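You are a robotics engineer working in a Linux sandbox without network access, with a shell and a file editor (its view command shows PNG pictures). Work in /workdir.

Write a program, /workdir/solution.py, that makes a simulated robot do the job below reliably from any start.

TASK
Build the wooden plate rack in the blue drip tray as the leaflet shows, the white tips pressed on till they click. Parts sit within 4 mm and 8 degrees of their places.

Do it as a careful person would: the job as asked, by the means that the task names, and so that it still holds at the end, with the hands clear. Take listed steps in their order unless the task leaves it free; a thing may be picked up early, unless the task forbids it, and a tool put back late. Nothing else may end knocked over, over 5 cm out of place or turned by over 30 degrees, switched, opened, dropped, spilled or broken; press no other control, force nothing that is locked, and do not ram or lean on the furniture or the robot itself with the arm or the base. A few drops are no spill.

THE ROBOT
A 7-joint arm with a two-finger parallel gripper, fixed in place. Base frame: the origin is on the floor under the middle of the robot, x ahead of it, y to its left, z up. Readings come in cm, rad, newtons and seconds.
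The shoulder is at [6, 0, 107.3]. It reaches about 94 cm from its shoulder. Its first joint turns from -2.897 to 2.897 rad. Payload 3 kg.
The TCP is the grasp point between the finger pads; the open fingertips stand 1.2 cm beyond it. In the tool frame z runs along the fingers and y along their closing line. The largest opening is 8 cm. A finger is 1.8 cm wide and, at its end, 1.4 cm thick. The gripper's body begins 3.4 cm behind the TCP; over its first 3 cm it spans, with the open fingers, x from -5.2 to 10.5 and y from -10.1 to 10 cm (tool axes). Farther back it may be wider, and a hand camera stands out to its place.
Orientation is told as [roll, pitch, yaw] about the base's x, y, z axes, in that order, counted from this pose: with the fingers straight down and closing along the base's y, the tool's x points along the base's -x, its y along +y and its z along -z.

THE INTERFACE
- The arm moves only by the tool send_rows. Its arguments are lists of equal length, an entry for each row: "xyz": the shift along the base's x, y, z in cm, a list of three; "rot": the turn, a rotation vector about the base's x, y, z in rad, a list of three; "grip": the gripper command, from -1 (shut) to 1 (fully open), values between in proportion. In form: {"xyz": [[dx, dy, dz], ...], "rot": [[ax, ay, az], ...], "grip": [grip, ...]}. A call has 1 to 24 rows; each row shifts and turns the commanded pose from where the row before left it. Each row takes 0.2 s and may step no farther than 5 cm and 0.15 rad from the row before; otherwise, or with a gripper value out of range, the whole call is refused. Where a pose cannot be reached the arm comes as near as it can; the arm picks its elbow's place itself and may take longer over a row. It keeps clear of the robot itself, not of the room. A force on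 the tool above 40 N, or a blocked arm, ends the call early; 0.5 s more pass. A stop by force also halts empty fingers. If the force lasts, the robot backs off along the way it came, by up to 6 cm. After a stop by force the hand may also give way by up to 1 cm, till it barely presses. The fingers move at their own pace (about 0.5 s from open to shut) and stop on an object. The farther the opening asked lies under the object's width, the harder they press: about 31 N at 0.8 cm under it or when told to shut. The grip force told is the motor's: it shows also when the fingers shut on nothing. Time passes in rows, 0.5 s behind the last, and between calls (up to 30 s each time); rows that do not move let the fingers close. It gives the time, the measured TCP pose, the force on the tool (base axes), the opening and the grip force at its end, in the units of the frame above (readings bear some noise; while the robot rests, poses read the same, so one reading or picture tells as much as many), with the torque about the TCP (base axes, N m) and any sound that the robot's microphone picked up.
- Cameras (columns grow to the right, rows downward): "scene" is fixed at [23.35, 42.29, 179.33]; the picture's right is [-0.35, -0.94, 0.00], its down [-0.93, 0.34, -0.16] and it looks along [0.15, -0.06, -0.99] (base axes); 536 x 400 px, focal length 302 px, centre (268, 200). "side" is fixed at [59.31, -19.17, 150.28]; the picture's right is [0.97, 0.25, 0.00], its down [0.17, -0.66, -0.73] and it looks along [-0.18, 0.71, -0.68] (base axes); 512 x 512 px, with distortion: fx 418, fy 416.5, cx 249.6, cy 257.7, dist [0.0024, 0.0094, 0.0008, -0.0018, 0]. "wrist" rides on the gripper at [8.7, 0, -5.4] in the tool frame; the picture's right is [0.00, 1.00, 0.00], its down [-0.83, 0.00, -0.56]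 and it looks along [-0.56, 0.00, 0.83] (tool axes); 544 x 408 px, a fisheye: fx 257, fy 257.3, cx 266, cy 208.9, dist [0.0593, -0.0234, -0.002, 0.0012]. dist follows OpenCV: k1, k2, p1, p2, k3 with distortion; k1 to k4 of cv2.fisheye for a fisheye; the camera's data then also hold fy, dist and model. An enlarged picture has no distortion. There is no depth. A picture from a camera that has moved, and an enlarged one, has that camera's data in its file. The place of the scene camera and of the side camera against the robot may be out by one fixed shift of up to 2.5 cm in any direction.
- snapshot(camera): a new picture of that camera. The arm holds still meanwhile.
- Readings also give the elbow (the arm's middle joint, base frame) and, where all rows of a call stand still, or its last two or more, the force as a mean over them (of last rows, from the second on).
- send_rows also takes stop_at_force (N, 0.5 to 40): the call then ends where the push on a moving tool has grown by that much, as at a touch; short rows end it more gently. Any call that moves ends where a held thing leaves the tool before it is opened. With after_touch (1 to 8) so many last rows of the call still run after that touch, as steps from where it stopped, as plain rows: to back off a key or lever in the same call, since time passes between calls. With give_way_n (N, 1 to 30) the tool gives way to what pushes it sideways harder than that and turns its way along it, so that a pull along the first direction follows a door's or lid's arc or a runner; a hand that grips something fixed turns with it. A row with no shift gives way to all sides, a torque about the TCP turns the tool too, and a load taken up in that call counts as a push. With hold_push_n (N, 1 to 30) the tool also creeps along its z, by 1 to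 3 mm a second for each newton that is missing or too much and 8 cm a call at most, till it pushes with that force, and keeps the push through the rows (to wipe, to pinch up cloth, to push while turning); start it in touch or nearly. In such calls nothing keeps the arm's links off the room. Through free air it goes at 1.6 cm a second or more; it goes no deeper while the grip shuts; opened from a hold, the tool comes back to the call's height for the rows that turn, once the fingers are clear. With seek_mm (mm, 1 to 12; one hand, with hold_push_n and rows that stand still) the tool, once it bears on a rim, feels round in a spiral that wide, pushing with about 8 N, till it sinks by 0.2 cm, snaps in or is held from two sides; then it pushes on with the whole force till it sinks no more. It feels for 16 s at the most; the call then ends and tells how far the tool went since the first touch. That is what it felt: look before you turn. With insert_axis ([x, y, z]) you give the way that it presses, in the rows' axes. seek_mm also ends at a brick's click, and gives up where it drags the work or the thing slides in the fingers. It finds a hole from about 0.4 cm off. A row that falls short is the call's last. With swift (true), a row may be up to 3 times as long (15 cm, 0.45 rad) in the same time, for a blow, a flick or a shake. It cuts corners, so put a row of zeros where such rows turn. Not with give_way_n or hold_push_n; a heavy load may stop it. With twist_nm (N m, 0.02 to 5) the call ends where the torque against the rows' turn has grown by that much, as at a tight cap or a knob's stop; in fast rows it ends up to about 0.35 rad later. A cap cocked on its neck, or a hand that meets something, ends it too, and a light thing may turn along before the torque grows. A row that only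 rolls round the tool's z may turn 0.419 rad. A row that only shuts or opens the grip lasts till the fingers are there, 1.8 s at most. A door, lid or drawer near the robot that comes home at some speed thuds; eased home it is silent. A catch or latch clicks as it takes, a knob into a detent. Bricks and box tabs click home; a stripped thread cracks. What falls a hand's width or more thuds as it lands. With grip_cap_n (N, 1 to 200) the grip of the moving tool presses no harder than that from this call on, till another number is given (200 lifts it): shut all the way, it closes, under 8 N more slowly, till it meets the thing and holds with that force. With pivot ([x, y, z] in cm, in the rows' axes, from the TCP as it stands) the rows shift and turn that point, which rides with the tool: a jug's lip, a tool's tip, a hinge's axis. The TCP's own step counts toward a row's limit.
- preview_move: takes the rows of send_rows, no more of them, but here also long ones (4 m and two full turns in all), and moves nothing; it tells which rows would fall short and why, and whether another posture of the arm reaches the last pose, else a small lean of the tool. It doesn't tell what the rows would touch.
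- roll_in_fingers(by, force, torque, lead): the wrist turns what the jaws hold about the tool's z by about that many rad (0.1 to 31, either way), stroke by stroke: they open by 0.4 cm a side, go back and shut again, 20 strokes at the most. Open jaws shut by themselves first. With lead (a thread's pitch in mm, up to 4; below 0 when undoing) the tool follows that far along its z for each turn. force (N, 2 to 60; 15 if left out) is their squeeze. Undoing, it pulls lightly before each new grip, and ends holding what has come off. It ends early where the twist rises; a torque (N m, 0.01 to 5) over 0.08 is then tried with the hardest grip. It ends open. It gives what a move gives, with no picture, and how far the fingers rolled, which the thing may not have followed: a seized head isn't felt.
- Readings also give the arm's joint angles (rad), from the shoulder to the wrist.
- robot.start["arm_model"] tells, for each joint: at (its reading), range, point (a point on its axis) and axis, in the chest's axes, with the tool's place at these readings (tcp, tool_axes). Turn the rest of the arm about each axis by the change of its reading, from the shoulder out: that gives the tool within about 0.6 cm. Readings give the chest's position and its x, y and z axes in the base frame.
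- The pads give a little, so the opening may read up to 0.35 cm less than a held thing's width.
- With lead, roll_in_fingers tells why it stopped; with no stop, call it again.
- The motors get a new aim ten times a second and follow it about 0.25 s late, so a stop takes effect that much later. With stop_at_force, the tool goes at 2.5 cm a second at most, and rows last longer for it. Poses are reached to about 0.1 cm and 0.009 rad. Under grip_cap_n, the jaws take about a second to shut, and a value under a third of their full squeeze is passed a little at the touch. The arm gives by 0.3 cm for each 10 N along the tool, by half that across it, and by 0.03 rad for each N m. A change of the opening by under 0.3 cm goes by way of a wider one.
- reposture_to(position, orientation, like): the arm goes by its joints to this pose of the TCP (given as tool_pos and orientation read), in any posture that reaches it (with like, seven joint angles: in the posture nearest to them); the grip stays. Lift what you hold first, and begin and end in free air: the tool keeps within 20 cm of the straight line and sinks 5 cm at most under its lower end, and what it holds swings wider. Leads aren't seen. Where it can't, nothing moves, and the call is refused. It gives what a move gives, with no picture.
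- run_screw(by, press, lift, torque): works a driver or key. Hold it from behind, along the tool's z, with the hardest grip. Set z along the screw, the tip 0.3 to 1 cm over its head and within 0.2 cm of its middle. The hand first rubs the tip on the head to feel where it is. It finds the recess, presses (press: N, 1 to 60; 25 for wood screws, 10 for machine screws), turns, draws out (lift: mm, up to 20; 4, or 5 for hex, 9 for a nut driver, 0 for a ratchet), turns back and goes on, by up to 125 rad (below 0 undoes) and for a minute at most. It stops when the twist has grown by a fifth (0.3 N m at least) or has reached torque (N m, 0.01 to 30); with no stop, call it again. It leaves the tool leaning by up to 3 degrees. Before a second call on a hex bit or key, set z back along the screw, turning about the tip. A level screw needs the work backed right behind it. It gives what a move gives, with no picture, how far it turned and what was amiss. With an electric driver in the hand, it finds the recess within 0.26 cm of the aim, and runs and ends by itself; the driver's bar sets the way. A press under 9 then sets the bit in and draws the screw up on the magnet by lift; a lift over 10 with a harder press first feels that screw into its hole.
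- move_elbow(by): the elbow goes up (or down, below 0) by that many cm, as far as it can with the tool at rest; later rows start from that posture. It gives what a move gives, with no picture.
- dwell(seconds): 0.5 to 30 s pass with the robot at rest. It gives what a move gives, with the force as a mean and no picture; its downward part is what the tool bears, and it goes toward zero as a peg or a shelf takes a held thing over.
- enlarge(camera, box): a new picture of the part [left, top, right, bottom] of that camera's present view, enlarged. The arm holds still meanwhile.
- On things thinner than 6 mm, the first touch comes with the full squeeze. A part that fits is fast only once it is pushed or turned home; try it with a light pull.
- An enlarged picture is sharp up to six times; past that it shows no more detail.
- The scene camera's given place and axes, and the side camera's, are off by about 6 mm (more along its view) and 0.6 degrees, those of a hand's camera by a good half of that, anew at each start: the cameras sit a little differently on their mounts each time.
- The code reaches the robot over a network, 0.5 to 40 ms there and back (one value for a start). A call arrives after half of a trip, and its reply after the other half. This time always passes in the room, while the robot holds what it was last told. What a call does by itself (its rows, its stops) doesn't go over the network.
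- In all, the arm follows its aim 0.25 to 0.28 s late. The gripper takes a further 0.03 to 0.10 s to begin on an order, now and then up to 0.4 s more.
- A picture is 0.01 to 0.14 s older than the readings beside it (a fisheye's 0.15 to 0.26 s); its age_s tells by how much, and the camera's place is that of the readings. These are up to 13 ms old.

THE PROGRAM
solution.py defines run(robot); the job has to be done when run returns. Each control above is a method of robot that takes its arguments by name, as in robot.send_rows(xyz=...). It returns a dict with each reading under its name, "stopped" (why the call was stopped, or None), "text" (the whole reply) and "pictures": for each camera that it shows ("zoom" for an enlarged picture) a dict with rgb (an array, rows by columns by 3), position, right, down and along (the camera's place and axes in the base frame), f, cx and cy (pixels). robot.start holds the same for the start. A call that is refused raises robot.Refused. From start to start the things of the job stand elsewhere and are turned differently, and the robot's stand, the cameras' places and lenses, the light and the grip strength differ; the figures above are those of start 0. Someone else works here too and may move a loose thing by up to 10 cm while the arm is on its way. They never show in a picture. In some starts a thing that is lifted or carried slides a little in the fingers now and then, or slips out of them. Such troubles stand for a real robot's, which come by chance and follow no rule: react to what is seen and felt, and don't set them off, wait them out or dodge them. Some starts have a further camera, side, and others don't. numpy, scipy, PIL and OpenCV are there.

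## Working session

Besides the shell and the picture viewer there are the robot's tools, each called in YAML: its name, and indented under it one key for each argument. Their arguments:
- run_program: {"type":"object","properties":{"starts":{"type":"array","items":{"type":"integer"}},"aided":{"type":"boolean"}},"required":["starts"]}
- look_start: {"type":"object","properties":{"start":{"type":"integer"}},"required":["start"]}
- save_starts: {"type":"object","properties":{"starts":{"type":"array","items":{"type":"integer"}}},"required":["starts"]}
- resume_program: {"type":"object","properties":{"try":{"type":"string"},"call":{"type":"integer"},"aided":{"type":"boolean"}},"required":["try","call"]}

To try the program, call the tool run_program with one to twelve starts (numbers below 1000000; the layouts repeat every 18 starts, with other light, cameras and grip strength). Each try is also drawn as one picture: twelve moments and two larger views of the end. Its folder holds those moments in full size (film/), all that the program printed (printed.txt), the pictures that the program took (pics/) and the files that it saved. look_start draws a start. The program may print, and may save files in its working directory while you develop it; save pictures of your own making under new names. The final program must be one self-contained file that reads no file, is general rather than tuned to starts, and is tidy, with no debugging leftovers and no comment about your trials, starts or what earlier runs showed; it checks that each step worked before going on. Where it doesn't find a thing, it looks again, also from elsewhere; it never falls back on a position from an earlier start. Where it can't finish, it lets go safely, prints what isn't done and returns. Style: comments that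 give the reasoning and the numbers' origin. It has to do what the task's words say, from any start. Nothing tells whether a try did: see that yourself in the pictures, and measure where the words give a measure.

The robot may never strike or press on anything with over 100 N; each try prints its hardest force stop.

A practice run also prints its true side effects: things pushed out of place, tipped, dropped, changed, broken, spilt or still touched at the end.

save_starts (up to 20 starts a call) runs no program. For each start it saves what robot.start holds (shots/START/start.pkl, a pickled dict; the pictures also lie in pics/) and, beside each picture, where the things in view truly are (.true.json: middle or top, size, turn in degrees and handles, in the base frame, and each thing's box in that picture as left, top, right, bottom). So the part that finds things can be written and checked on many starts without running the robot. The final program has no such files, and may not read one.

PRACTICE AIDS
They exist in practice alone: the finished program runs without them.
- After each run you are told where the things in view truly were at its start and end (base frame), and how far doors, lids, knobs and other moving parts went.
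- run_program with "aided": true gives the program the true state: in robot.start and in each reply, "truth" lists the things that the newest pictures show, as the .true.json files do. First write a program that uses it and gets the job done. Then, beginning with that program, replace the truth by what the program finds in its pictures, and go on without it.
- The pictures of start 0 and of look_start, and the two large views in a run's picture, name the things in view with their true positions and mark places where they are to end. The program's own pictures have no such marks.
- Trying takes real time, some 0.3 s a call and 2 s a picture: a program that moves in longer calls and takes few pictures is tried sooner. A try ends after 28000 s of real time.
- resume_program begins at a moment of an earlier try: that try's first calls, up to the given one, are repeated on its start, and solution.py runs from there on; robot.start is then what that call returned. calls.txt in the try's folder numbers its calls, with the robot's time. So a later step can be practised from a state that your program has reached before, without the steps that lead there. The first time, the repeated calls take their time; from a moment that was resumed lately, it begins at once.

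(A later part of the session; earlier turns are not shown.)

View /workdir/pics/a.png

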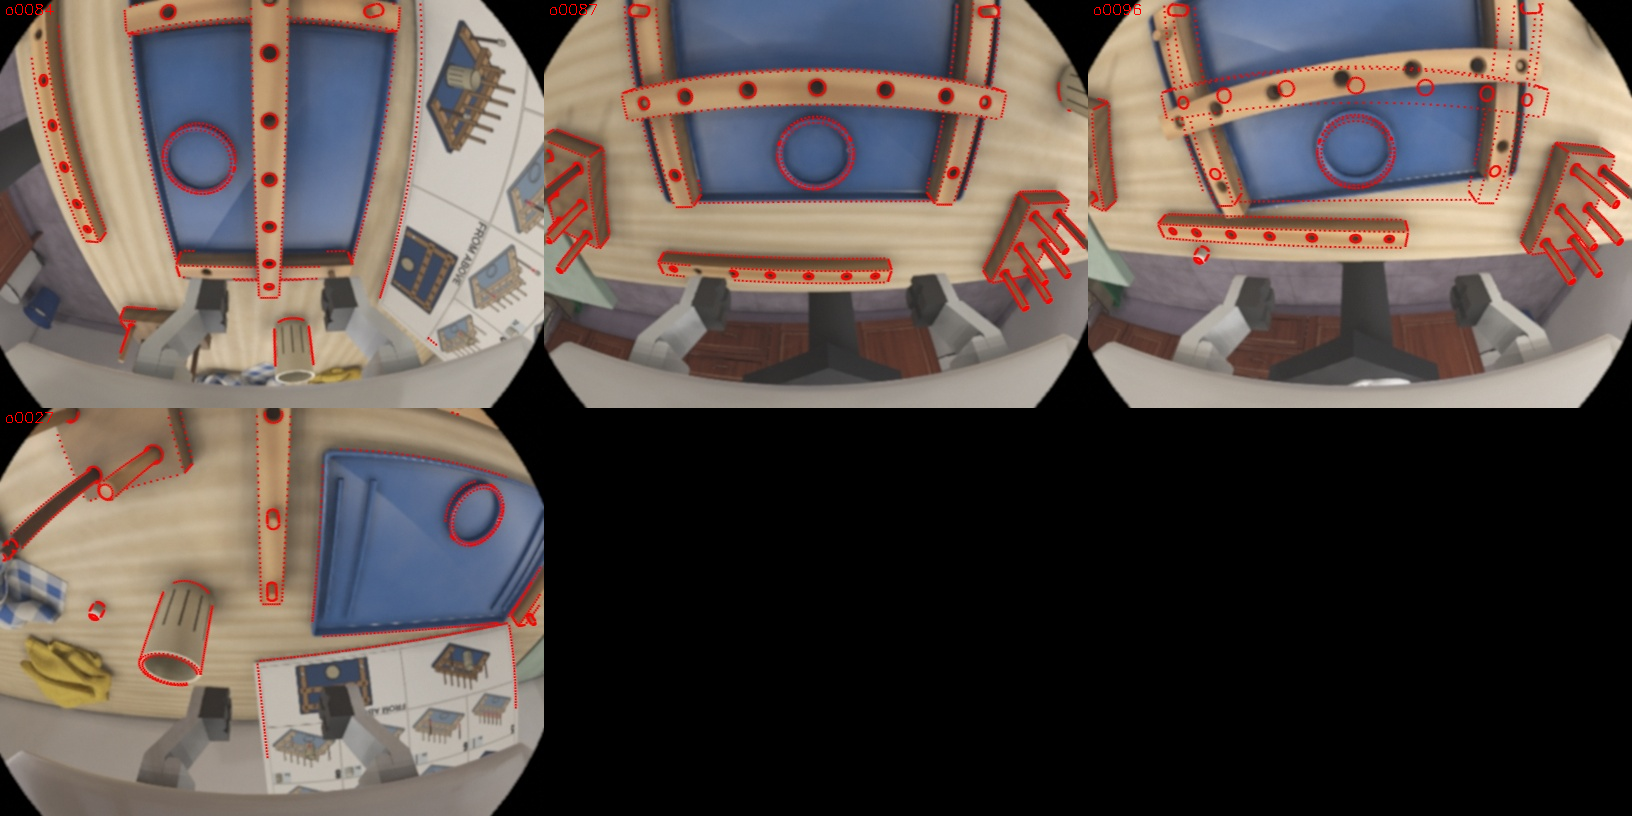

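```bash
cd /workdir; ls; wc -l src/*.py dbg.py; cat src/a_head.py src/b_shapes.py src/c_arm.py
```

```text
ba0.py
base.py
d1.py
dbg.py
ed.py
g1.py
g2.py
g3.py
g4.py
g5.py
lab.py
m0.npy
mont.py
old
ov.py
p1.py
p2.py
p3.py
pics
runs
shots
solution.py
src
start0
t1.py
t2.py
t3.py
  100 src/a_head.py
  234 src/b_shapes.py
  106 src/c_arm.py
  140 src/d_view.py
  163 src/e_fit.py
  150 src/f_find.py
  116 src/g_plan.py
  197 src/h_eyes.py
  288 src/i_hands.py
  245 src/j_job.py
   48 dbg.py
 1787 total
"""Builds the wooden plate rack in its drip tray, in the leaflet's order.

  1 tray   2 feet between the tray's ribs, pins away from the ring   3 rails onto the pins
  4 five dowels into the back rail   5 five into the front rail   6 dark pegs into the feet
  7 white tips onto the pegs   8 cutlery cup into the ring

The fits leave about 1 mm, but the hand camera may sit 4 mm off on its mount. So the program
first calibrates that camera on the parts, and then measures each part, its seat in the fingers
and its place by fitting edge models to enlarged pictures. Lengths are in cm, angles in rad.
"""
import functools
import itertools

import cv2
import numpy as np
from scipy.ndimage import gaussian_filter1d
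from scipy.spatial.transform import Rotation

UP = np.array([0.0, 0.0, 1.0])


class Trouble(Exception):
    """A step did not work; the caller looks again and retries, or gives up."""


class Slipped(Exception):
    """The held part has left the fingers."""


# ---------------------------------------------------------------------------------------------
# Poses

def rot(vector):
    return Rotation.from_rotvec(vector).as_matrix()


def rotvec(matrix):
    return Rotation.from_matrix(matrix).as_rotvec()


def wrap(angle):
    return (angle + np.pi) % (2 * np.pi) - np.pi


def unit(v):
    return v / np.maximum(np.linalg.norm(v, axis=-1, keepdims=True), 1e-9)


class Pose:
    """A place p and the axes R (as columns) of a frame."""

    def __init__(self, p=(0, 0, 0), R=None):
        self.p = np.array(p, float)
        self.R = np.eye(3) if R is None else np.array(R, float)

    def __call__(self, points):
        return np.asarray(points, float) @ self.R.T + self.p

    def __mul__(self, other):
        R = self.R @ other.R
        return Pose(self(other.p), 1.5 * R - 0.5 * R @ R.T @ R)  # keeps rounding from growing

    def local(self, points):
        return (np.asarray(points, float) - self.p) @ self.R

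    def inv(self):
        return Pose(-self.p @ self.R, self.R.T)

    def shifted(self, by):
        return Pose(self.p + by, self.R)

    def raised(self, by):
        return self.shifted(UP * by)

    def nudged(self, step):
        """Shifted by step[:3] and turned about its origin by step[3:], both in its own axes."""
        return self * Pose(step[:3], rot(step[3:]))

    @property
    def yaw(self):
        return np.arctan2(self.R[1, 0], self.R[0, 0])


def flat(x, y, z, yaw=0.0):
    return Pose((x, y, z), rot(UP * yaw))


FINGERS_DOWN = np.diag([-1.0, 1.0, -1.0])  # the tool's axes at orientation [0, 0, 0]


def hand_pose(p, yaw, tilt=0.0, roll=0.0):
    """The tool at p. It tilts about its closing line; a tilt over 0 lifts the camera's side."""
    return Pose(p, Rotation.from_euler("xyz", [roll, tilt, yaw]).as_matrix() @ FINGERS_DOWN)


def hand_angles(pose):
    """The yaw, tilt and roll of hand_pose."""
    return Rotation.from_matrix(pose.R @ FINGERS_DOWN).as_euler("xyz")[::-1]


# ---------------------------------------------------------------------------------------------
# The parts' shapes, measured in calibrated close-ups. Each frame has its origin under the
# middle of the upright part; the tray's y points away from its ring.

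TRAY_FLOOR = 0.4
RING_Y, RING_R, RING_TOP = -5.8, 3.3, 1.2
FOOT_X, FOOT_H, PIN_H = 12.5, 2.4, 1.6
FOOT_HOLE_Y, FRONT_PIN_Y, BACK_PIN_Y = -6.5, 0.5, 7.5
RAIL_H = 2.0
DOWEL_XS = (-9.0, -4.5, 0.0, 4.5, 9.0)
DOWEL_H, PEG_H, SPIGOT_H, TIP_H, CUP_H = 8.5, 11.8, 0.9, 1.87, 9.0
RAIL_HOLE, FOOT_HOLE = 1.72, 1.9  # the holes' depths
STAND_H, STAND_FLOOR = 2.7, 0.6
STAND_HOLES = [(x, y) for y in (-5.0, 0.0, 5.0) for x in (-2.5, 2.5)]
LEAFLET_LEAN = np.radians(32)


def box(x0, x1, y0, y1, z0, z1):
    """A solid: its middle, its half sizes, and whether it is round about z."""
    low, high = np.array([x0, y0, z0], float), np.array([x1, y1, z1], float)
    return (low + high) / 2, np.abs(high - low) / 2, False


def rod(x, y, r, z0, z1):
    return box(x - r, x + r, y - r, y + r, z0, z1)[:2] + (True,)


SOLIDS = {
    "tray": [box(-15.3, 15.3, -10.3, 10.3, 0, TRAY_FLOOR)]
    + [box(s * 15.0, s * 15.3, -10.3, 10.3, 0, 1.6) for s in (-1, 1)]
    + [box(-15.3, 15.3, s * 10.0, s * 10.3, 0, 1.6) for s in (-1, 1)]
    + [box(s * x, s * (x + 0.35), -8, 8, 0, 0.8) for s in (-1, 1) for x in (11.05, 13.6)],
    "ring": [rod(0, 0, RING_R, TRAY_FLOOR, RING_TOP)],
    "foot": [box(-1, 1, -9.85, 9.85, 0, FOOT_H)]
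    + [rod(0, y, 0.4, FOOT_H, FOOT_H + PIN_H) for y in (FRONT_PIN_Y, BACK_PIN_Y)],
    "rail": [box(-14.3, 14.3, -1.1, 1.1, 0, RAIL_H)],
    "dowel": [rod(0, 0, 0.49, 0, DOWEL_H)],
    "peg": [rod(0, 0, 0.49, 0, PEG_H - SPIGOT_H), rod(0, 0, 0.34, PEG_H - SPIGOT_H, PEG_H)],
    "tip": [rod(0, 0, 0.8, 0, 1.45)],  # and a cone on that
    "cup": [rod(0, 0, 2.8, 0, CUP_H)],
    "stand": [box(-4.2, 4.2, -6.8, 6.8, 0, STAND_H)],
    "leaflet": [box(-21.3, 21.3, 0, 0.3, 0, 30.5)],
}

# Circles that show besides the solids' outlines: (x, y, z, radius). A bore begins 0.13 under
# the top face, where its countersink ends.
CIRCLES = {
    "rail": [(x, 0, RAIL_H - 0.13, 0.515) for x in DOWEL_XS]
    + [(x, 0, RAIL_H - 0.13, 0.445) for x in (-FOOT_X, FOOT_X)],
    "foot": [(0, FOOT_HOLE_Y, FOOT_H - 0.13, 0.52)],
    "stand": [(x, y, STAND_H, 0.655) for x, y in STAND_HOLES],
    "cup": [(0, 0, CUP_H, 2.8), (0, 0, CUP_H, 2.49)],
    "ring": [(0, 0, RING_TOP, RING_R), (0, 0, RING_TOP, 2.97)],
    "tip": [(0, 0, TIP_H, 0.49)],
    "dowel": [(0, 0, DOWEL_H, 0.37)],
    "peg": [(0, 0, PEG_H, 0.24)],
}


def hand_solids(opening):
    """The gripper in the tool frame, from the data sheet and from side views of it."""
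    w = opening / 2
    fingers = [b for s in (-1, 1) for b in (
        box(-0.9, 0.9, s * w, s * (w + 1.4), -0.7, 1.2),
        box(-1.0, 1.0, s * (w + 0.4), s * (w + 2.1), -1.6, -0.7),
        box(-1.1, 1.1, s * (w + 0.4), s * (w + 2.7), -3.4, -1.6))]
    body = [box(-2.2, 2.2, -10.2, 10.2, -6, -3.4), box(-3.2, 3.2, -10.4, 10.4, -11, -6),
            box(-5.3, -2.2, -4.5, 4.5, -8.5, -4.3),   # the box on its back
            box(7.9, 11.5, -1.5, 1.5, -8.5, -4.7),    # the camera
            box(3.2, 8.5, -0.7, 0.7, -10, -6.5),      # and its bracket
            box(-5, 5, -5, 5, -27, -11)]              # the wrist
    return fingers, body


def line_edge(a, b, gap=0.5):
    """Points along an edge, with its direction at each."""
    a, b = np.array(a, float), np.array(b, float)
    n = max(int(np.linalg.norm(b - a) / gap), 8)
    share = (np.arange(n) + 1.0) / (n + 1)
    return a + share[:, None] * (b - a), np.tile(unit(b - a), (n, 1))


def arc_edge(x, y, z, r, middle=0.0, span=np.pi):
    n = int(np.clip(8 * span * np.sqrt(r / 0.5), 12, 48))
    a = middle + span * (2 * (np.arange(n) + 0.5) / n - 1)
    return (np.stack([x + r * np.cos(a), y + r * np.sin(a), z + 0 * a], 1),
            np.stack([-np.sin(a), np.cos(a), 0 * a], 1))


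def box_edges(middle, half, eye):
    """The edges of the faces that are turned to the eye."""
    edges = []
    for i in range(3):
        j, k = (i + 1) % 3, (i + 2) % 3
        for sj, sk in itertools.product((-1, 1), repeat=2):
            if sj * (eye - middle)[j] > half[j] or sk * (eye - middle)[k] > half[k]:
                at, along = middle.copy(), np.eye(3)[i] * half[i]
                at[j] += sj * half[j]
                at[k] += sk * half[k]
                edges.append(line_edge(at - along, at + along))
    return edges


def rod_edges(middle, half, eye, chamfer):
    """A rod's outline: two flanks and an arc at each end. chamfer is (bottom, top)."""
    (x, y, z), r = middle, half[0]
    ends = (z - half[2] + chamfer[0], z + half[2] - chamfer[1])
    toward = np.arctan2(eye[1] - y, eye[0] - x)
    spread = np.arccos(min(r / max(np.hypot(eye[0] - x, eye[1] - y), 1e-6), 1.0))
    edges = [line_edge(*[(x + r * np.cos(a), y + r * np.sin(a), e) for e in ends], gap=0.25)
             for a in (toward - spread, toward + spread) if spread > 0]
    for end, sign, cut in zip(ends, (-1, 1), chamfer):
        faces_eye = sign * (eye[2] - end) > 0
        side = (toward + np.pi, np.pi - spread) if faces_eye else (toward, spread)
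        # Seen flatter than 45 degrees, the chamfer's inner rim makes the outline.
        grazing = abs(eye[2] - end) < np.hypot(eye[0] - x, eye[1] - y)
        if grazing:
            edges.append(arc_edge(x, y, end + sign * cut, r - cut, side[0], side[1] * 0.6))
        elif side[1] > 0:
            edges.append(arc_edge(x, y, end, r, side[0], side[1] * 0.9))
    return edges


def tray_edges(eye):
    """The tray's outline: the rounded rim of a far wall, the rounded foot of a near one."""
    edges = []
    for turn, reach, run in ((0, 15.31, 9.3), (1, 10.3, 14.3), (2, 15.31, 9.3), (3, 10.3, 14.3)):
        R = rot(UP * turn * np.pi / 2)
        out, z = (reach, 1.47) if eye @ R[:, 0] < reach else (reach - 0.17, 0.18)
        edges.append(line_edge(R @ (out, -run, z), R @ (out, run, z)))
    return edges


ROUND = ("dowel", "peg", "tip", "cup", "ring")
CHAMFERS = {"dowel": (0.19, 0.15), "peg": (0.19, 0.1), "foot": (0.0, 0.12), "tip": (0.08, 0.0), "cup": (0.2, 0.0)}


@functools.lru_cache(None)
def surface(kind):
    """Points on the kind's solids, near enough together that no finger passes between them."""
    gap, points = 0.7 if kind == "leaflet" else 0.4, []
    for middle, half, is_round in SOLIDS[kind]:
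        grid = np.stack(np.meshgrid(*[np.linspace(-1, 1, int(2 * h / gap) + 2) for h in half]), -1).reshape(-1, 3)
        grid = grid[np.abs(grid).max(1) == 1]
        if is_round:
            grid[:, :2] = unit(grid[:, :2]) * np.abs(grid[:, :2]).max(1, keepdims=True)
        points.append(middle + half * grid[grid[:, 2] > -1])
    return np.vstack(points)


def distance_to(points, solid):
    """How far the nearest of the points is from a box; below 0 inside it."""
    if not len(points):
        return np.inf
    x, y, z = (np.abs(points - solid[0]) - solid[1]).T
    outside = np.sqrt(np.maximum(x, 0) ** 2 + np.maximum(y, 0) ** 2 + np.maximum(z, 0) ** 2)
    return (outside + np.minimum(np.maximum(np.maximum(x, y), z), 0)).min()


def corners_of(solids):
    signs = np.array(list(itertools.product((-1, 1), repeat=3)))
    return np.vstack([middle + signs * half for middle, half, _ in solids])


class Thing:
    """A part or an obstacle, with the pose at which it was last seen."""

    def __init__(self, kind, pose, home=None):
        self.kind, self.pose, self.solids = kind, pose, SOLIDS[kind]
        corners = corners_of(self.solids)
        self.middle = (corners.min(0) + corners.max(0)) / 2
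        self.size = np.linalg.norm(corners - self.middle, axis=1).max()
        self.home, self.riders = None, []  # what it stands in or on, and what stands in or on it
        self.settle_on(home)

    def settle_on(self, home):
        if self.home:
            self.home.riders.remove(self)
        self.home = home
        if home:
            home.riders.append(self)

    def family(self):
        return [self] + [t for rider in self.riders for t in rider.family()]

    def move_to(self, pose):
        change = pose * self.pose.inv()
        for thing in self.family():
            thing.pose = change * thing.pose

    def points(self):
        return self.pose(surface(self.kind))

    def edges(self, eye):
        """Points and directions, in the thing's frame, of the edges that show from eye."""
        if self.kind == "tray":
            edges = tray_edges(eye)
        elif self.kind == "leaflet":
            edges = [line_edge((-21.3, 0, 0), (21.3, 0, 0))] + [line_edge((x, 0, 0), (x, 0, 15)) for x in (-21.3, 21.3)]
        else:
            edges = [arc_edge(*c) for c in CIRCLES.get(self.kind, []) if eye[2] > c[2]]
            bottom, top = CHAMFERS.get(self.kind, (0, 0))
            for k, (middle, half, is_round) in enumerate(self.solids):
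                # Pins and spigots rise from the first solid without a chamfer.
                edges += (rod_edges(middle, half, eye, (bottom * (k == 0), top)) if is_round
                          else box_edges(middle, half, eye))
        return np.vstack([e[0] for e in edges]), np.vstack([e[1] for e in edges])

    def corners(self):
        return self.pose(corners_of(self.solids))

    def may_hide(self, eye, points):
        """A quick test with a ball round the thing."""
        way = unit(points - eye)
        to_middle = self.pose(self.middle) - eye
        return (np.linalg.norm(np.cross(way, to_middle), axis=1) < self.size + 0.1).any()


def blocked(eye, points, solid, margin):
    """Which of the sight lines from eye to points pass through a solid grown by margin."""
    middle, half, is_round = solid
    start, way, half = eye - middle, (points - eye).T, half + margin
    way = np.where(np.abs(way) < 1e-9, 1e-9, way)
    enter, leave = 0.0, 1.0
    if is_round:
        a, b = way[0] ** 2 + way[1] ** 2, start[:2] @ way[:2]
        root = np.sqrt(np.maximum(b * b - a * (start[:2] @ start[:2] - half[0] ** 2), 0))
        enter, leave = np.maximum((-b - root) / a, 0), np.minimum((-b + root) / a, 1)
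    for i in (2,) if is_round else (0, 1, 2):
        t0, t1 = (-half[i] - start[i]) / way[i], (half[i] - start[i]) / way[i]
        enter, leave = np.maximum(enter, np.minimum(t0, t1)), np.minimum(leave, np.maximum(t0, t1))
    return enter < leave


# ---------------------------------------------------------------------------------------------
# The arm

class Arm:
    """Absolute moves on top of the robot's relative rows."""

    def __init__(self, robot):
        self.robot = robot
        self.held = self.seat = None  # the part in the fingers, and its pose in the tool frame
        self.sounds = ""
        self.read(robot.start)
        self.opening = self.width
        model = robot.start["arm_model"]
        points = np.array(model["point"], float)
        self.shoulder = points[0] + robot.start["chest position"]
        self.span = np.linalg.norm(points[3] - points[1]) + np.linalg.norm(points[5] - points[3])
        wrist = (points[5] - model["tcp"]) @ np.array(model["tool_axes"]).T
        self.wrist_back, self.wrist_aside = -wrist[2], np.hypot(wrist[0], wrist[1])
        low, high = model["range"][6]  # the last joint reads (bearing from the shoulder - yaw)
        self.yaw_range = (-high, -low)

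    def read(self, reply):
        self.reply = reply
        roll, tilt, yaw = reply["orientation"]
        self.pose = hand_pose(reply["tool_pos"], yaw, tilt, roll)
        self.width = reply["width"]
        self.sounds += str(reply.get("heard", ""))
        self.hold(self.held, self.seat)
        return reply

    def hold(self, part, seat=None):
        self.held, self.seat = part, seat
        if part:
            part.move_to(self.pose * seat)

    def bearing(self, p):
        return np.arctan2(p[1] - self.shoulder[1], p[0] - self.shoulder[0])

    def radius(self, p):
        return np.hypot(*(p - self.shoulder)[:2])

    def outward(self, p):
        return unit((p - self.shoulder) * (1, 1, 0))

    def twist(self, pose):
        """The hand's yaw against its bearing, counted within the last joint's range."""
        middle = np.mean(self.yaw_range)
        return middle + wrap(hand_angles(pose)[0] - self.bearing(pose.p) - middle)

    def slack(self, pose):
        """How far the arm is from full stretch at this pose; below 0 it is out of reach."""
        q = pose.p - self.wrist_back * pose.R[:, 2] - self.shoulder
        along = q @ pose.R[:, 2]
        across = np.sqrt(max(q @ q - along ** 2, 0))
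        return self.span - np.hypot(along, across - self.wrist_aside)

    def can_twist(self, pose, margin):
        return self.yaw_range[0] + margin <= self.twist(pose) <= self.yaw_range[1] - margin

    def send(self, rows, **options):
        """Runs rows of (shift, turn), 24 to a call. True unless the robot stopped early."""
        grip = float(np.clip(self.opening / 4 - 1, -1, 1))
        for first in range(0, len(rows), 24):
            part = rows[first:first + 24]
            self.read(self.robot.send_rows(xyz=[[float(v) for v in r[0]] for r in part],
                                           rot=[[float(v) for v in r[1]] for r in part],
                                           grip=[grip] * len(part), **options))
            if self.held and self.width < 0.4:  # the thinnest thing held, a pin, reads 0.7
                raise Slipped(self.held)
            if self.reply["stopped"]:
                return False
        return True

    def route(self, a, b, step=3.5):
        """Poses from a to b on a straight line; the yaw goes the way that the last joint allows."""
        angles = [hand_angles(a), hand_angles(b)]
        bearing = self.bearing(a.p)
        angles[0][0] = bearing + self.twist(a)
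        angles[1][0] = bearing + wrap(self.bearing(b.p) - bearing) + self.twist(b)
        turn = angles[1] - angles[0]
        n = int(max(np.ceil(np.linalg.norm(b.p - a.p) / step), np.ceil(np.abs(turn).sum() / 0.145), 1))
        return [hand_pose(a.p + (b.p - a.p) * k / n, *(angles[0] + turn * k / n)) for k in range(1, n + 1)]

    def move(self, *goals, step=3.5, rest=0, **options):
        """Goes through the goals, then rests for so many rows."""
        poses = [self.pose]
        for goal in goals:
            poses += self.route(poses[-1], goal, step)
        rows = [(b.p - a.p, rotvec(b.R @ a.R.T)) for a, b in zip(poses, poses[1:])]
        return self.send(rows + [(np.zeros(3), np.zeros(3))] * rest, **options)

    def trim(self, goal, within=0.04):
        """Takes out what the joints' friction leaves of a move (about 0.1 cm and 0.01 rad)."""
        for _ in range(2):
            miss, turn = goal.p - self.pose.p, rotvec(goal.R @ self.pose.R.T)
            if np.linalg.norm(miss[:2]) <= within and abs(miss[2]) <= 0.15 and np.linalg.norm(turn) <= 0.008:
                break
            if not self.move(goal, rest=1):
                return False
        return True

    def grip(self, opening):
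        self.opening = opening
        return self.send([(np.zeros(3), np.zeros(3))] * 2)
```

```bash
cd /workdir; cat src/d_view.py src/e_fit.py
```

```text
# ---------------------------------------------------------------------------------------------
# Pictures

def colours(rgb):
    """Brightness, redness and yellowness as log ratios: light and colour cast only shift them."""
    r, g, b = np.moveaxis(np.log(np.asarray(rgb, np.float32) + 8), -1, 0)
    return np.stack([(r + g + b) / 3, r - g, g - b], -1)


def camera_pose(picture):
    axes = np.stack([picture["right"], picture["down"], picture["along"]], 1)
    return Pose(picture["position"], Rotation.from_matrix(axes).as_matrix())


class Mount:
    """The hand camera in the tool frame: as the robot tells it, and as calibrated."""

    def __init__(self, tool, picture):
        self.told = self.true = tool.inv() * camera_pose(picture)
        self.doubt = 0.45  # how far off the hand may show in a picture


class View:
    """A picture with its camera. That of the hand camera follows the mount's calibration."""

    def __init__(self, picture, mount=None, tcp=None, opening=0.0):
        self.picture, self.mount, self.opening = picture, mount, opening
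        self.colours = cv2.GaussianBlur(colours(picture["rgb"]), (0, 0), 0.8)
        self.fixed = camera_pose(picture)
        if mount:
            # The camera's axes are told ten times more finely than the tool's orientation.
            self.tool = Pose(tcp, self.fixed.R @ mount.told.R.T)

    @property
    def camera(self):
        return self.tool * self.mount.true if self.mount else self.fixed

    def project(self, points, camera=None):
        return to_pixels(self.picture, (camera or self.camera).local(points))

    def shows(self, points):
        """Which points lie in the picture and not behind the hand."""
        height, width = self.colours.shape[:2]
        local = self.camera.local(points)
        u, v = to_pixels(self.picture, local).T
        seen = (u > 3) & (u < width - 4) & (v > 3) & (v < height - 4)
        seen &= local[:, 2] > 0.5 * np.linalg.norm(local, axis=1)  # the fisheye ends at 60 degrees
        if self.mount:
            fingers, body = hand_solids(self.opening)
            points, eye = self.tool.local(points), self.mount.true.p
            # Only sight lines that lean toward the fingers by over 40 degrees can meet the hand.
            low = np.flatnonzero(seen & (eye[0] - points[:, 0] > 0.84 * (points[:, 2] - eye[2])))
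            for solid in fingers + body[:1]:
                seen[low] &= ~blocked(eye, points[low], solid, self.mount.doubt)
        return seen

    def sample(self, pixels):
        pixels = pixels.astype(np.float32)
        return cv2.remap(self.colours, pixels[..., 0], pixels[..., 1], cv2.INTER_CUBIC,
                         borderMode=cv2.BORDER_REPLICATE)


def to_pixels(picture, local):
    x, y, z = np.moveaxis(local, -1, 0)
    if picture.get("model") == "fisheye":
        r = np.hypot(x, y) + 1e-9
        a = np.arctan2(r, z)
        scale = a * (1 + sum(k * a ** (2 * i + 2) for i, k in enumerate(picture["dist"]))) / r
    else:
        scale = 1 / np.maximum(z, 1e-3)
    return np.stack([picture["cx"] - 0.5 + picture["f"] * x * scale,
                     picture["cy"] - 0.5 + picture.get("fy", picture["f"]) * y * scale], -1)


class Chart:
    """A level grid on which pictures are laid out as if seen from straight above."""

    def __init__(self, frame, half_x, half_y, cell):
        self.frame, self.cell = frame, cell
        self.xs, self.ys = np.arange(-half_x, half_x, cell), np.arange(-half_y, half_y, cell)

    def points(self, height):
        x, y = np.meshgrid(self.xs, self.ys)
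        return self.frame(np.stack([x, y, 0 * x + height], -1))

    def cells(self, points):
        return (self.frame.local(points)[..., :2] - (self.xs[0], self.ys[0])) / self.cell

    def shade(self, things, eye, height):
        """Where the things show when the view from eye is laid out at this height."""
        mask = np.zeros((len(self.ys), len(self.xs)), np.uint8)
        for corners in [c for thing in things for c in thing.corners().reshape(-1, 8, 3)]:
            stretch = (eye[2] - self.frame.p[2] - height) / np.maximum(eye[2] - corners[:, 2:], 1.0)
            outline = np.rint(self.cells(eye + (corners - eye) * stretch)).astype(np.int32)
            cv2.fillConvexPoly(mask, cv2.convexHull(outline), 1)
        return cv2.dilate(mask, np.ones((3, 3), np.uint8)) > 0

    def lay(self, views, height, known=()):
        """The colours at this height over the frame, and where a view shows them past known things."""
        points = self.points(height)
        total, weights = 0.0, 1e-12
        for view in views:
            rays = view.camera.p - points
            # Near and steep views count far more: they are sharper, and less is hidden in them.
            weight = (rays[..., 2] / (rays ** 2).sum(-1)) ** 4 * 1e6
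            weight = weight * view.shows(points.reshape(-1, 3)).reshape(weight.shape)
            weight = weight * ~self.shade(known, view.camera.p, height)
            total = total + view.sample(view.project(points)) * weight[..., None]
            weights = weights + weight
        return (total / weights[..., None]).astype(np.float32), weights > 1e-9

    def pose_at(self, column, row, yaw=0.0):
        return self.frame * flat(self.xs[0] + column * self.cell, self.ys[0] + row * self.cell, 0, yaw)


def rough_tray(view, frame, half):
    """The tray as the blue patch that is most like its rectangle: (likeness, pose) or None.

    The patch is laid out at the frame's height; its size there then tells the true height.
    """
    chart = Chart(frame, half, half, 0.4)
    image, seen = chart.lay([view], 1.0)
    blue = ((image[..., 1] + image[..., 2] < -0.38) & seen).astype(np.uint8)
    blue = cv2.morphologyEx(blue, cv2.MORPH_OPEN, np.ones((2, 2), np.uint8))
    best = None
    for outline in cv2.findContours(blue, cv2.RETR_EXTERNAL, cv2.CHAIN_APPROX_SIMPLE)[0]:
        (column, row), sides, angle = cv2.minAreaRect(outline)
        long, short = max(sides) * chart.cell, min(sides) * chart.cell
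        if short < 9:
            continue
        scale = np.sqrt(30.6 * 20.6 / (long * short))
        filled = cv2.contourArea(outline) / (sides[0] * sides[1])
        likeness = filled - abs(np.log(long / short / (30.6 / 20.6))) - abs(np.log(scale))
        if best is None or likeness > best[0]:
            pose = chart.pose_at(column - 0.5, row - 0.5, np.radians(angle + 90 * (sides[0] < sides[1])))
            eye = view.camera.p
            best = likeness, pose, Pose(eye + (pose.p + UP - eye) * scale - UP, pose.R)
    return best


# ---------------------------------------------------------------------------------------------
# Fitting edge models to pictures

def visible_edges(thing, view, others):
    """The thing's edge points (in its frame) that nothing hides in this view, and their directions."""
    eye = view.camera.p
    points, along = thing.edges(thing.pose.local(eye))
    world = thing.pose(points)
    seen = view.shows(world)
    for other in others:
        if other is not thing and seen.any() and other.may_hide(eye, world[seen]):
            margin = -0.08 if other is thing.home or other.kind == "tray" else 0.06
            for solid in other.solids:
                seen &= ~blocked(other.pose.local(eye), other.pose.local(world), solid, margin)
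    if len(thing.solids) > 1 and thing.kind != "tray":
        for solid in thing.solids:
            seen &= ~blocked(thing.pose.local(eye), points, solid, -0.15)
    return points[seen], along[seen]


class Profiles:
    """How strong an edge the picture has at each distance across each point of a model's edges."""

    STEP = 0.5  # px

    def __init__(self, thing, view, others, reach):
        self.thing, self.view = thing, view
        self.points, along = visible_edges(thing, view, others)
        if len(self.points) < 6:
            self.points = self.points[:0]
            return
        self.start = view.project(thing.pose(self.points))
        along = unit(view.project(thing.pose(self.points + 0.01 * along)) - self.start)
        self.across = along[:, ::-1] * (-1, 1)
        self.scale = np.linalg.norm(self.slopes(), axis=1)  # px to a cm
        # An enlarged picture is the blurrier the more it is enlarged.
        self.blur = float(np.clip(view.picture["f"] / 900, 1, 2))
        n = int(min(reach * self.scale.max(), 90) / self.STEP + 8 * self.blur)
        self.offsets = np.arange(-n, n + 1) * self.STEP
        lines = self.start[:, None] + self.offsets[:, None] * self.across[:, None]
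        values = np.mean([view.sample(lines + k * self.blur * along[:, None]) for k in (-1.5, 0, 1.5)], 0)
        change = gaussian_filter1d(values, self.blur, axis=1, order=1) * self.blur / self.STEP
        # The tray's own shading is as strong as its outline, so only its colour counts.
        strength = (np.abs(change[..., 1] + change[..., 2]) * 0.5 if thing.kind == "tray"
                    else np.linalg.norm(change * (1, 2, 1.5), axis=2))
        self.raw = strength
        # A change of 1.5 % a pixel is about what grain and the wood's figure give.
        self.strength = strength ** 2 / (strength ** 2 + 0.02 ** 2)
        self.peaks = (strength >= np.roll(strength, 1, 1)) & (strength > np.roll(strength, -1, 1))
        self.peaks[:, [0, -1]] = False

    def slopes(self):
        """How each point moves across its edge in the picture as it moves in the world."""
        world, camera = self.thing.pose(self.points), self.view.camera
        here = self.view.project(world, camera)
        return np.stack([((self.view.project(world + 0.01 * axis, camera) - here) * self.across).sum(1) / 0.01
                         for axis in np.eye(3)], 1)

    def jacobian(self, frame, slopes):
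        arms = self.thing.pose(self.points) - frame.p
        return np.hstack([slopes @ frame.R, np.cross(arms, slopes) @ frame.R])

    def misses(self, width):
        """For each point: the way in px to its likeliest edge within about width cm, and its weight."""
        now = ((self.view.project(self.thing.pose(self.points)) - self.start) * self.across).sum(1)
        window = np.maximum(width * self.scale, 1.2 * self.blur)
        merit = self.peaks * self.strength * np.exp(-0.5 * ((self.offsets - now[:, None]) / window[:, None]) ** 2)
        best = np.clip(merit.argmax(1), 1, len(self.offsets) - 2)
        rows = np.arange(len(best))
        a, b, c = (self.raw[rows, best + k] for k in (-1, 0, 1))
        found = self.offsets[best] + self.STEP * np.clip(0.5 * (a - c) / np.minimum(a - 2 * b + c, -1e-9), -1, 1)
        miss = found - now
        return miss, merit[rows, best] / (1 + (2 * miss / window) ** 2)


class Freedom:
    """Things that may shift and turn together, by about `spread` along and about a frame's axes."""

    def __init__(self, things, frame, spread):
        self.things, self.frame, self.spread = things, frame, np.array(spread, float)
        self.moved = {t for thing in things for t in thing.family()}
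        self.gone = np.zeros(6)

    def step(self, by):
        moved = self.frame.nudged(by)
        for thing in self.moved:
            thing.pose = moved * (self.frame.inv() * thing.pose)
        self.frame, self.gone = moved, self.gone + by


def search(freedom, views, others):
    """Tries a grid of steps in the three freest directions, so that the fit starts on the right edges."""
    size = max(np.linalg.norm(t.corners() - freedom.frame.p, axis=1).max() for t in freedom.things)
    travel = 2 * freedom.spread * (1, 1, 1, size, size, size)
    axes = np.argsort(-travel)[:3]
    counts = np.clip(np.ceil(travel[axes] / 0.08), 0, 9).astype(int)
    steps = np.zeros((np.prod(2 * counts + 1), 6))
    steps[:, axes] = np.array(list(itertools.product(*[np.arange(-n, n + 1) / max(n, 1) for n in counts])))
    likely = -0.01 * (steps ** 2).sum(1)
    steps *= 2 * freedom.spread
    pitch = (travel[axes] / np.maximum(counts, 1)).max()
    total, count = 0.0, 0
    for thing, view in itertools.product(freedom.things, views):
        edges = Profiles(thing, view, others, 1.5 * travel.max())
        if len(edges.points):
            soft = max(0.4 * pitch * np.median(edges.scale), 0.7) / edges.STEP
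            ridge = gaussian_filter1d(edges.strength * edges.peaks, soft, axis=1) * 2.5 * soft
            ridge = np.minimum(ridge, 1)
            moves = edges.jacobian(freedom.frame, edges.slopes()).astype(np.float32) @ steps.T.astype(np.float32)
            index = np.clip(np.rint(moves / edges.STEP).astype(np.int32) + ridge.shape[1] // 2, 0, ridge.shape[1] - 1)
            total, count = total + np.take_along_axis(ridge, index, 1).sum(0), count + len(ridge)
    if count:
        freedom.step(steps[np.argmax(total / count + likely)])


def fit(freedoms, views, others, mount=None, widths=(0.15, 0.08, 0.04, 0.03)):
    """Least squares on the edges, in ever narrower windows; with a mount, that is fitted too.

    Returns for each thing the share of its visible edge points that lie on an edge, and their number.
    """
    things = list(dict.fromkeys(t for f in freedoms for t in f.things))
    spread = np.concatenate([f.spread for f in freedoms] + [[0.5] * 3 + [0.01] * 3] * bool(mount))
    free = spread > 0
    edges = [Profiles(t, v, others, 3 * widths[0]) for t in things for v in views]
    edges = [e for e in edges if len(e.points)]
    for width in np.repeat(widths, 2) if edges else ():
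        rows, misses = [], []
        for e in edges:
            slopes = e.slopes()
            miss, weight = e.misses(width)
            # Neighbouring points err alike, so each counts as good to only 1 px and 0.3 mm.
            weight = np.sqrt(weight) / np.hypot(e.blur, 0.03 * e.scale)
            blocks = [e.jacobian(f.frame, slopes) * (e.thing in f.moved) for f in freedoms]
            if mount:
                blocks.append(-e.jacobian(e.view.camera, slopes))
            rows.append(np.hstack(blocks)[:, free] * weight[:, None])
            misses.append(miss * weight)
        gone = np.concatenate([f.gone for f in freedoms] + [np.zeros(6)] * bool(mount))
        step = np.zeros(len(spread))
        step[free] = np.linalg.lstsq(np.vstack(rows + [np.diag(1 / spread[free])]),
                                     np.concatenate(misses + [-gone[free] / spread[free]]), rcond=None)[0]
        for k, freedom in enumerate(freedoms):
            freedom.step(step[6 * k:6 * k + 6])
        if mount:
            mount.true = mount.true.nudged(step[-6:])
    weights = {t: np.concatenate([e.misses(0.08)[1] for e in edges if e.thing is t] + [[]]) for t in things}
    return {t: (w.mean() if len(w) else 0.0, len(w)) for t, w in weights.items()}


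def on_bench(thing, shift, turn, helpers=()):
    """The freedom of a thing that stands on something level."""
    turn *= thing.kind not in ROUND
    return Freedom([thing, *helpers], flat(*thing.pose.p, thing.pose.yaw), (shift, shift, 0, 0, 0, turn))


def locate(freedom, views, others):
    """Search, then fit. Returns the share of edge points that match, and their number."""
    search(freedom, views, others)
    scores = np.array(list(fit([freedom], views, others).values()))
    count = scores[:, 1].sum()
    return scores[:, 0] @ scores[:, 1] / max(count, 1), count
```

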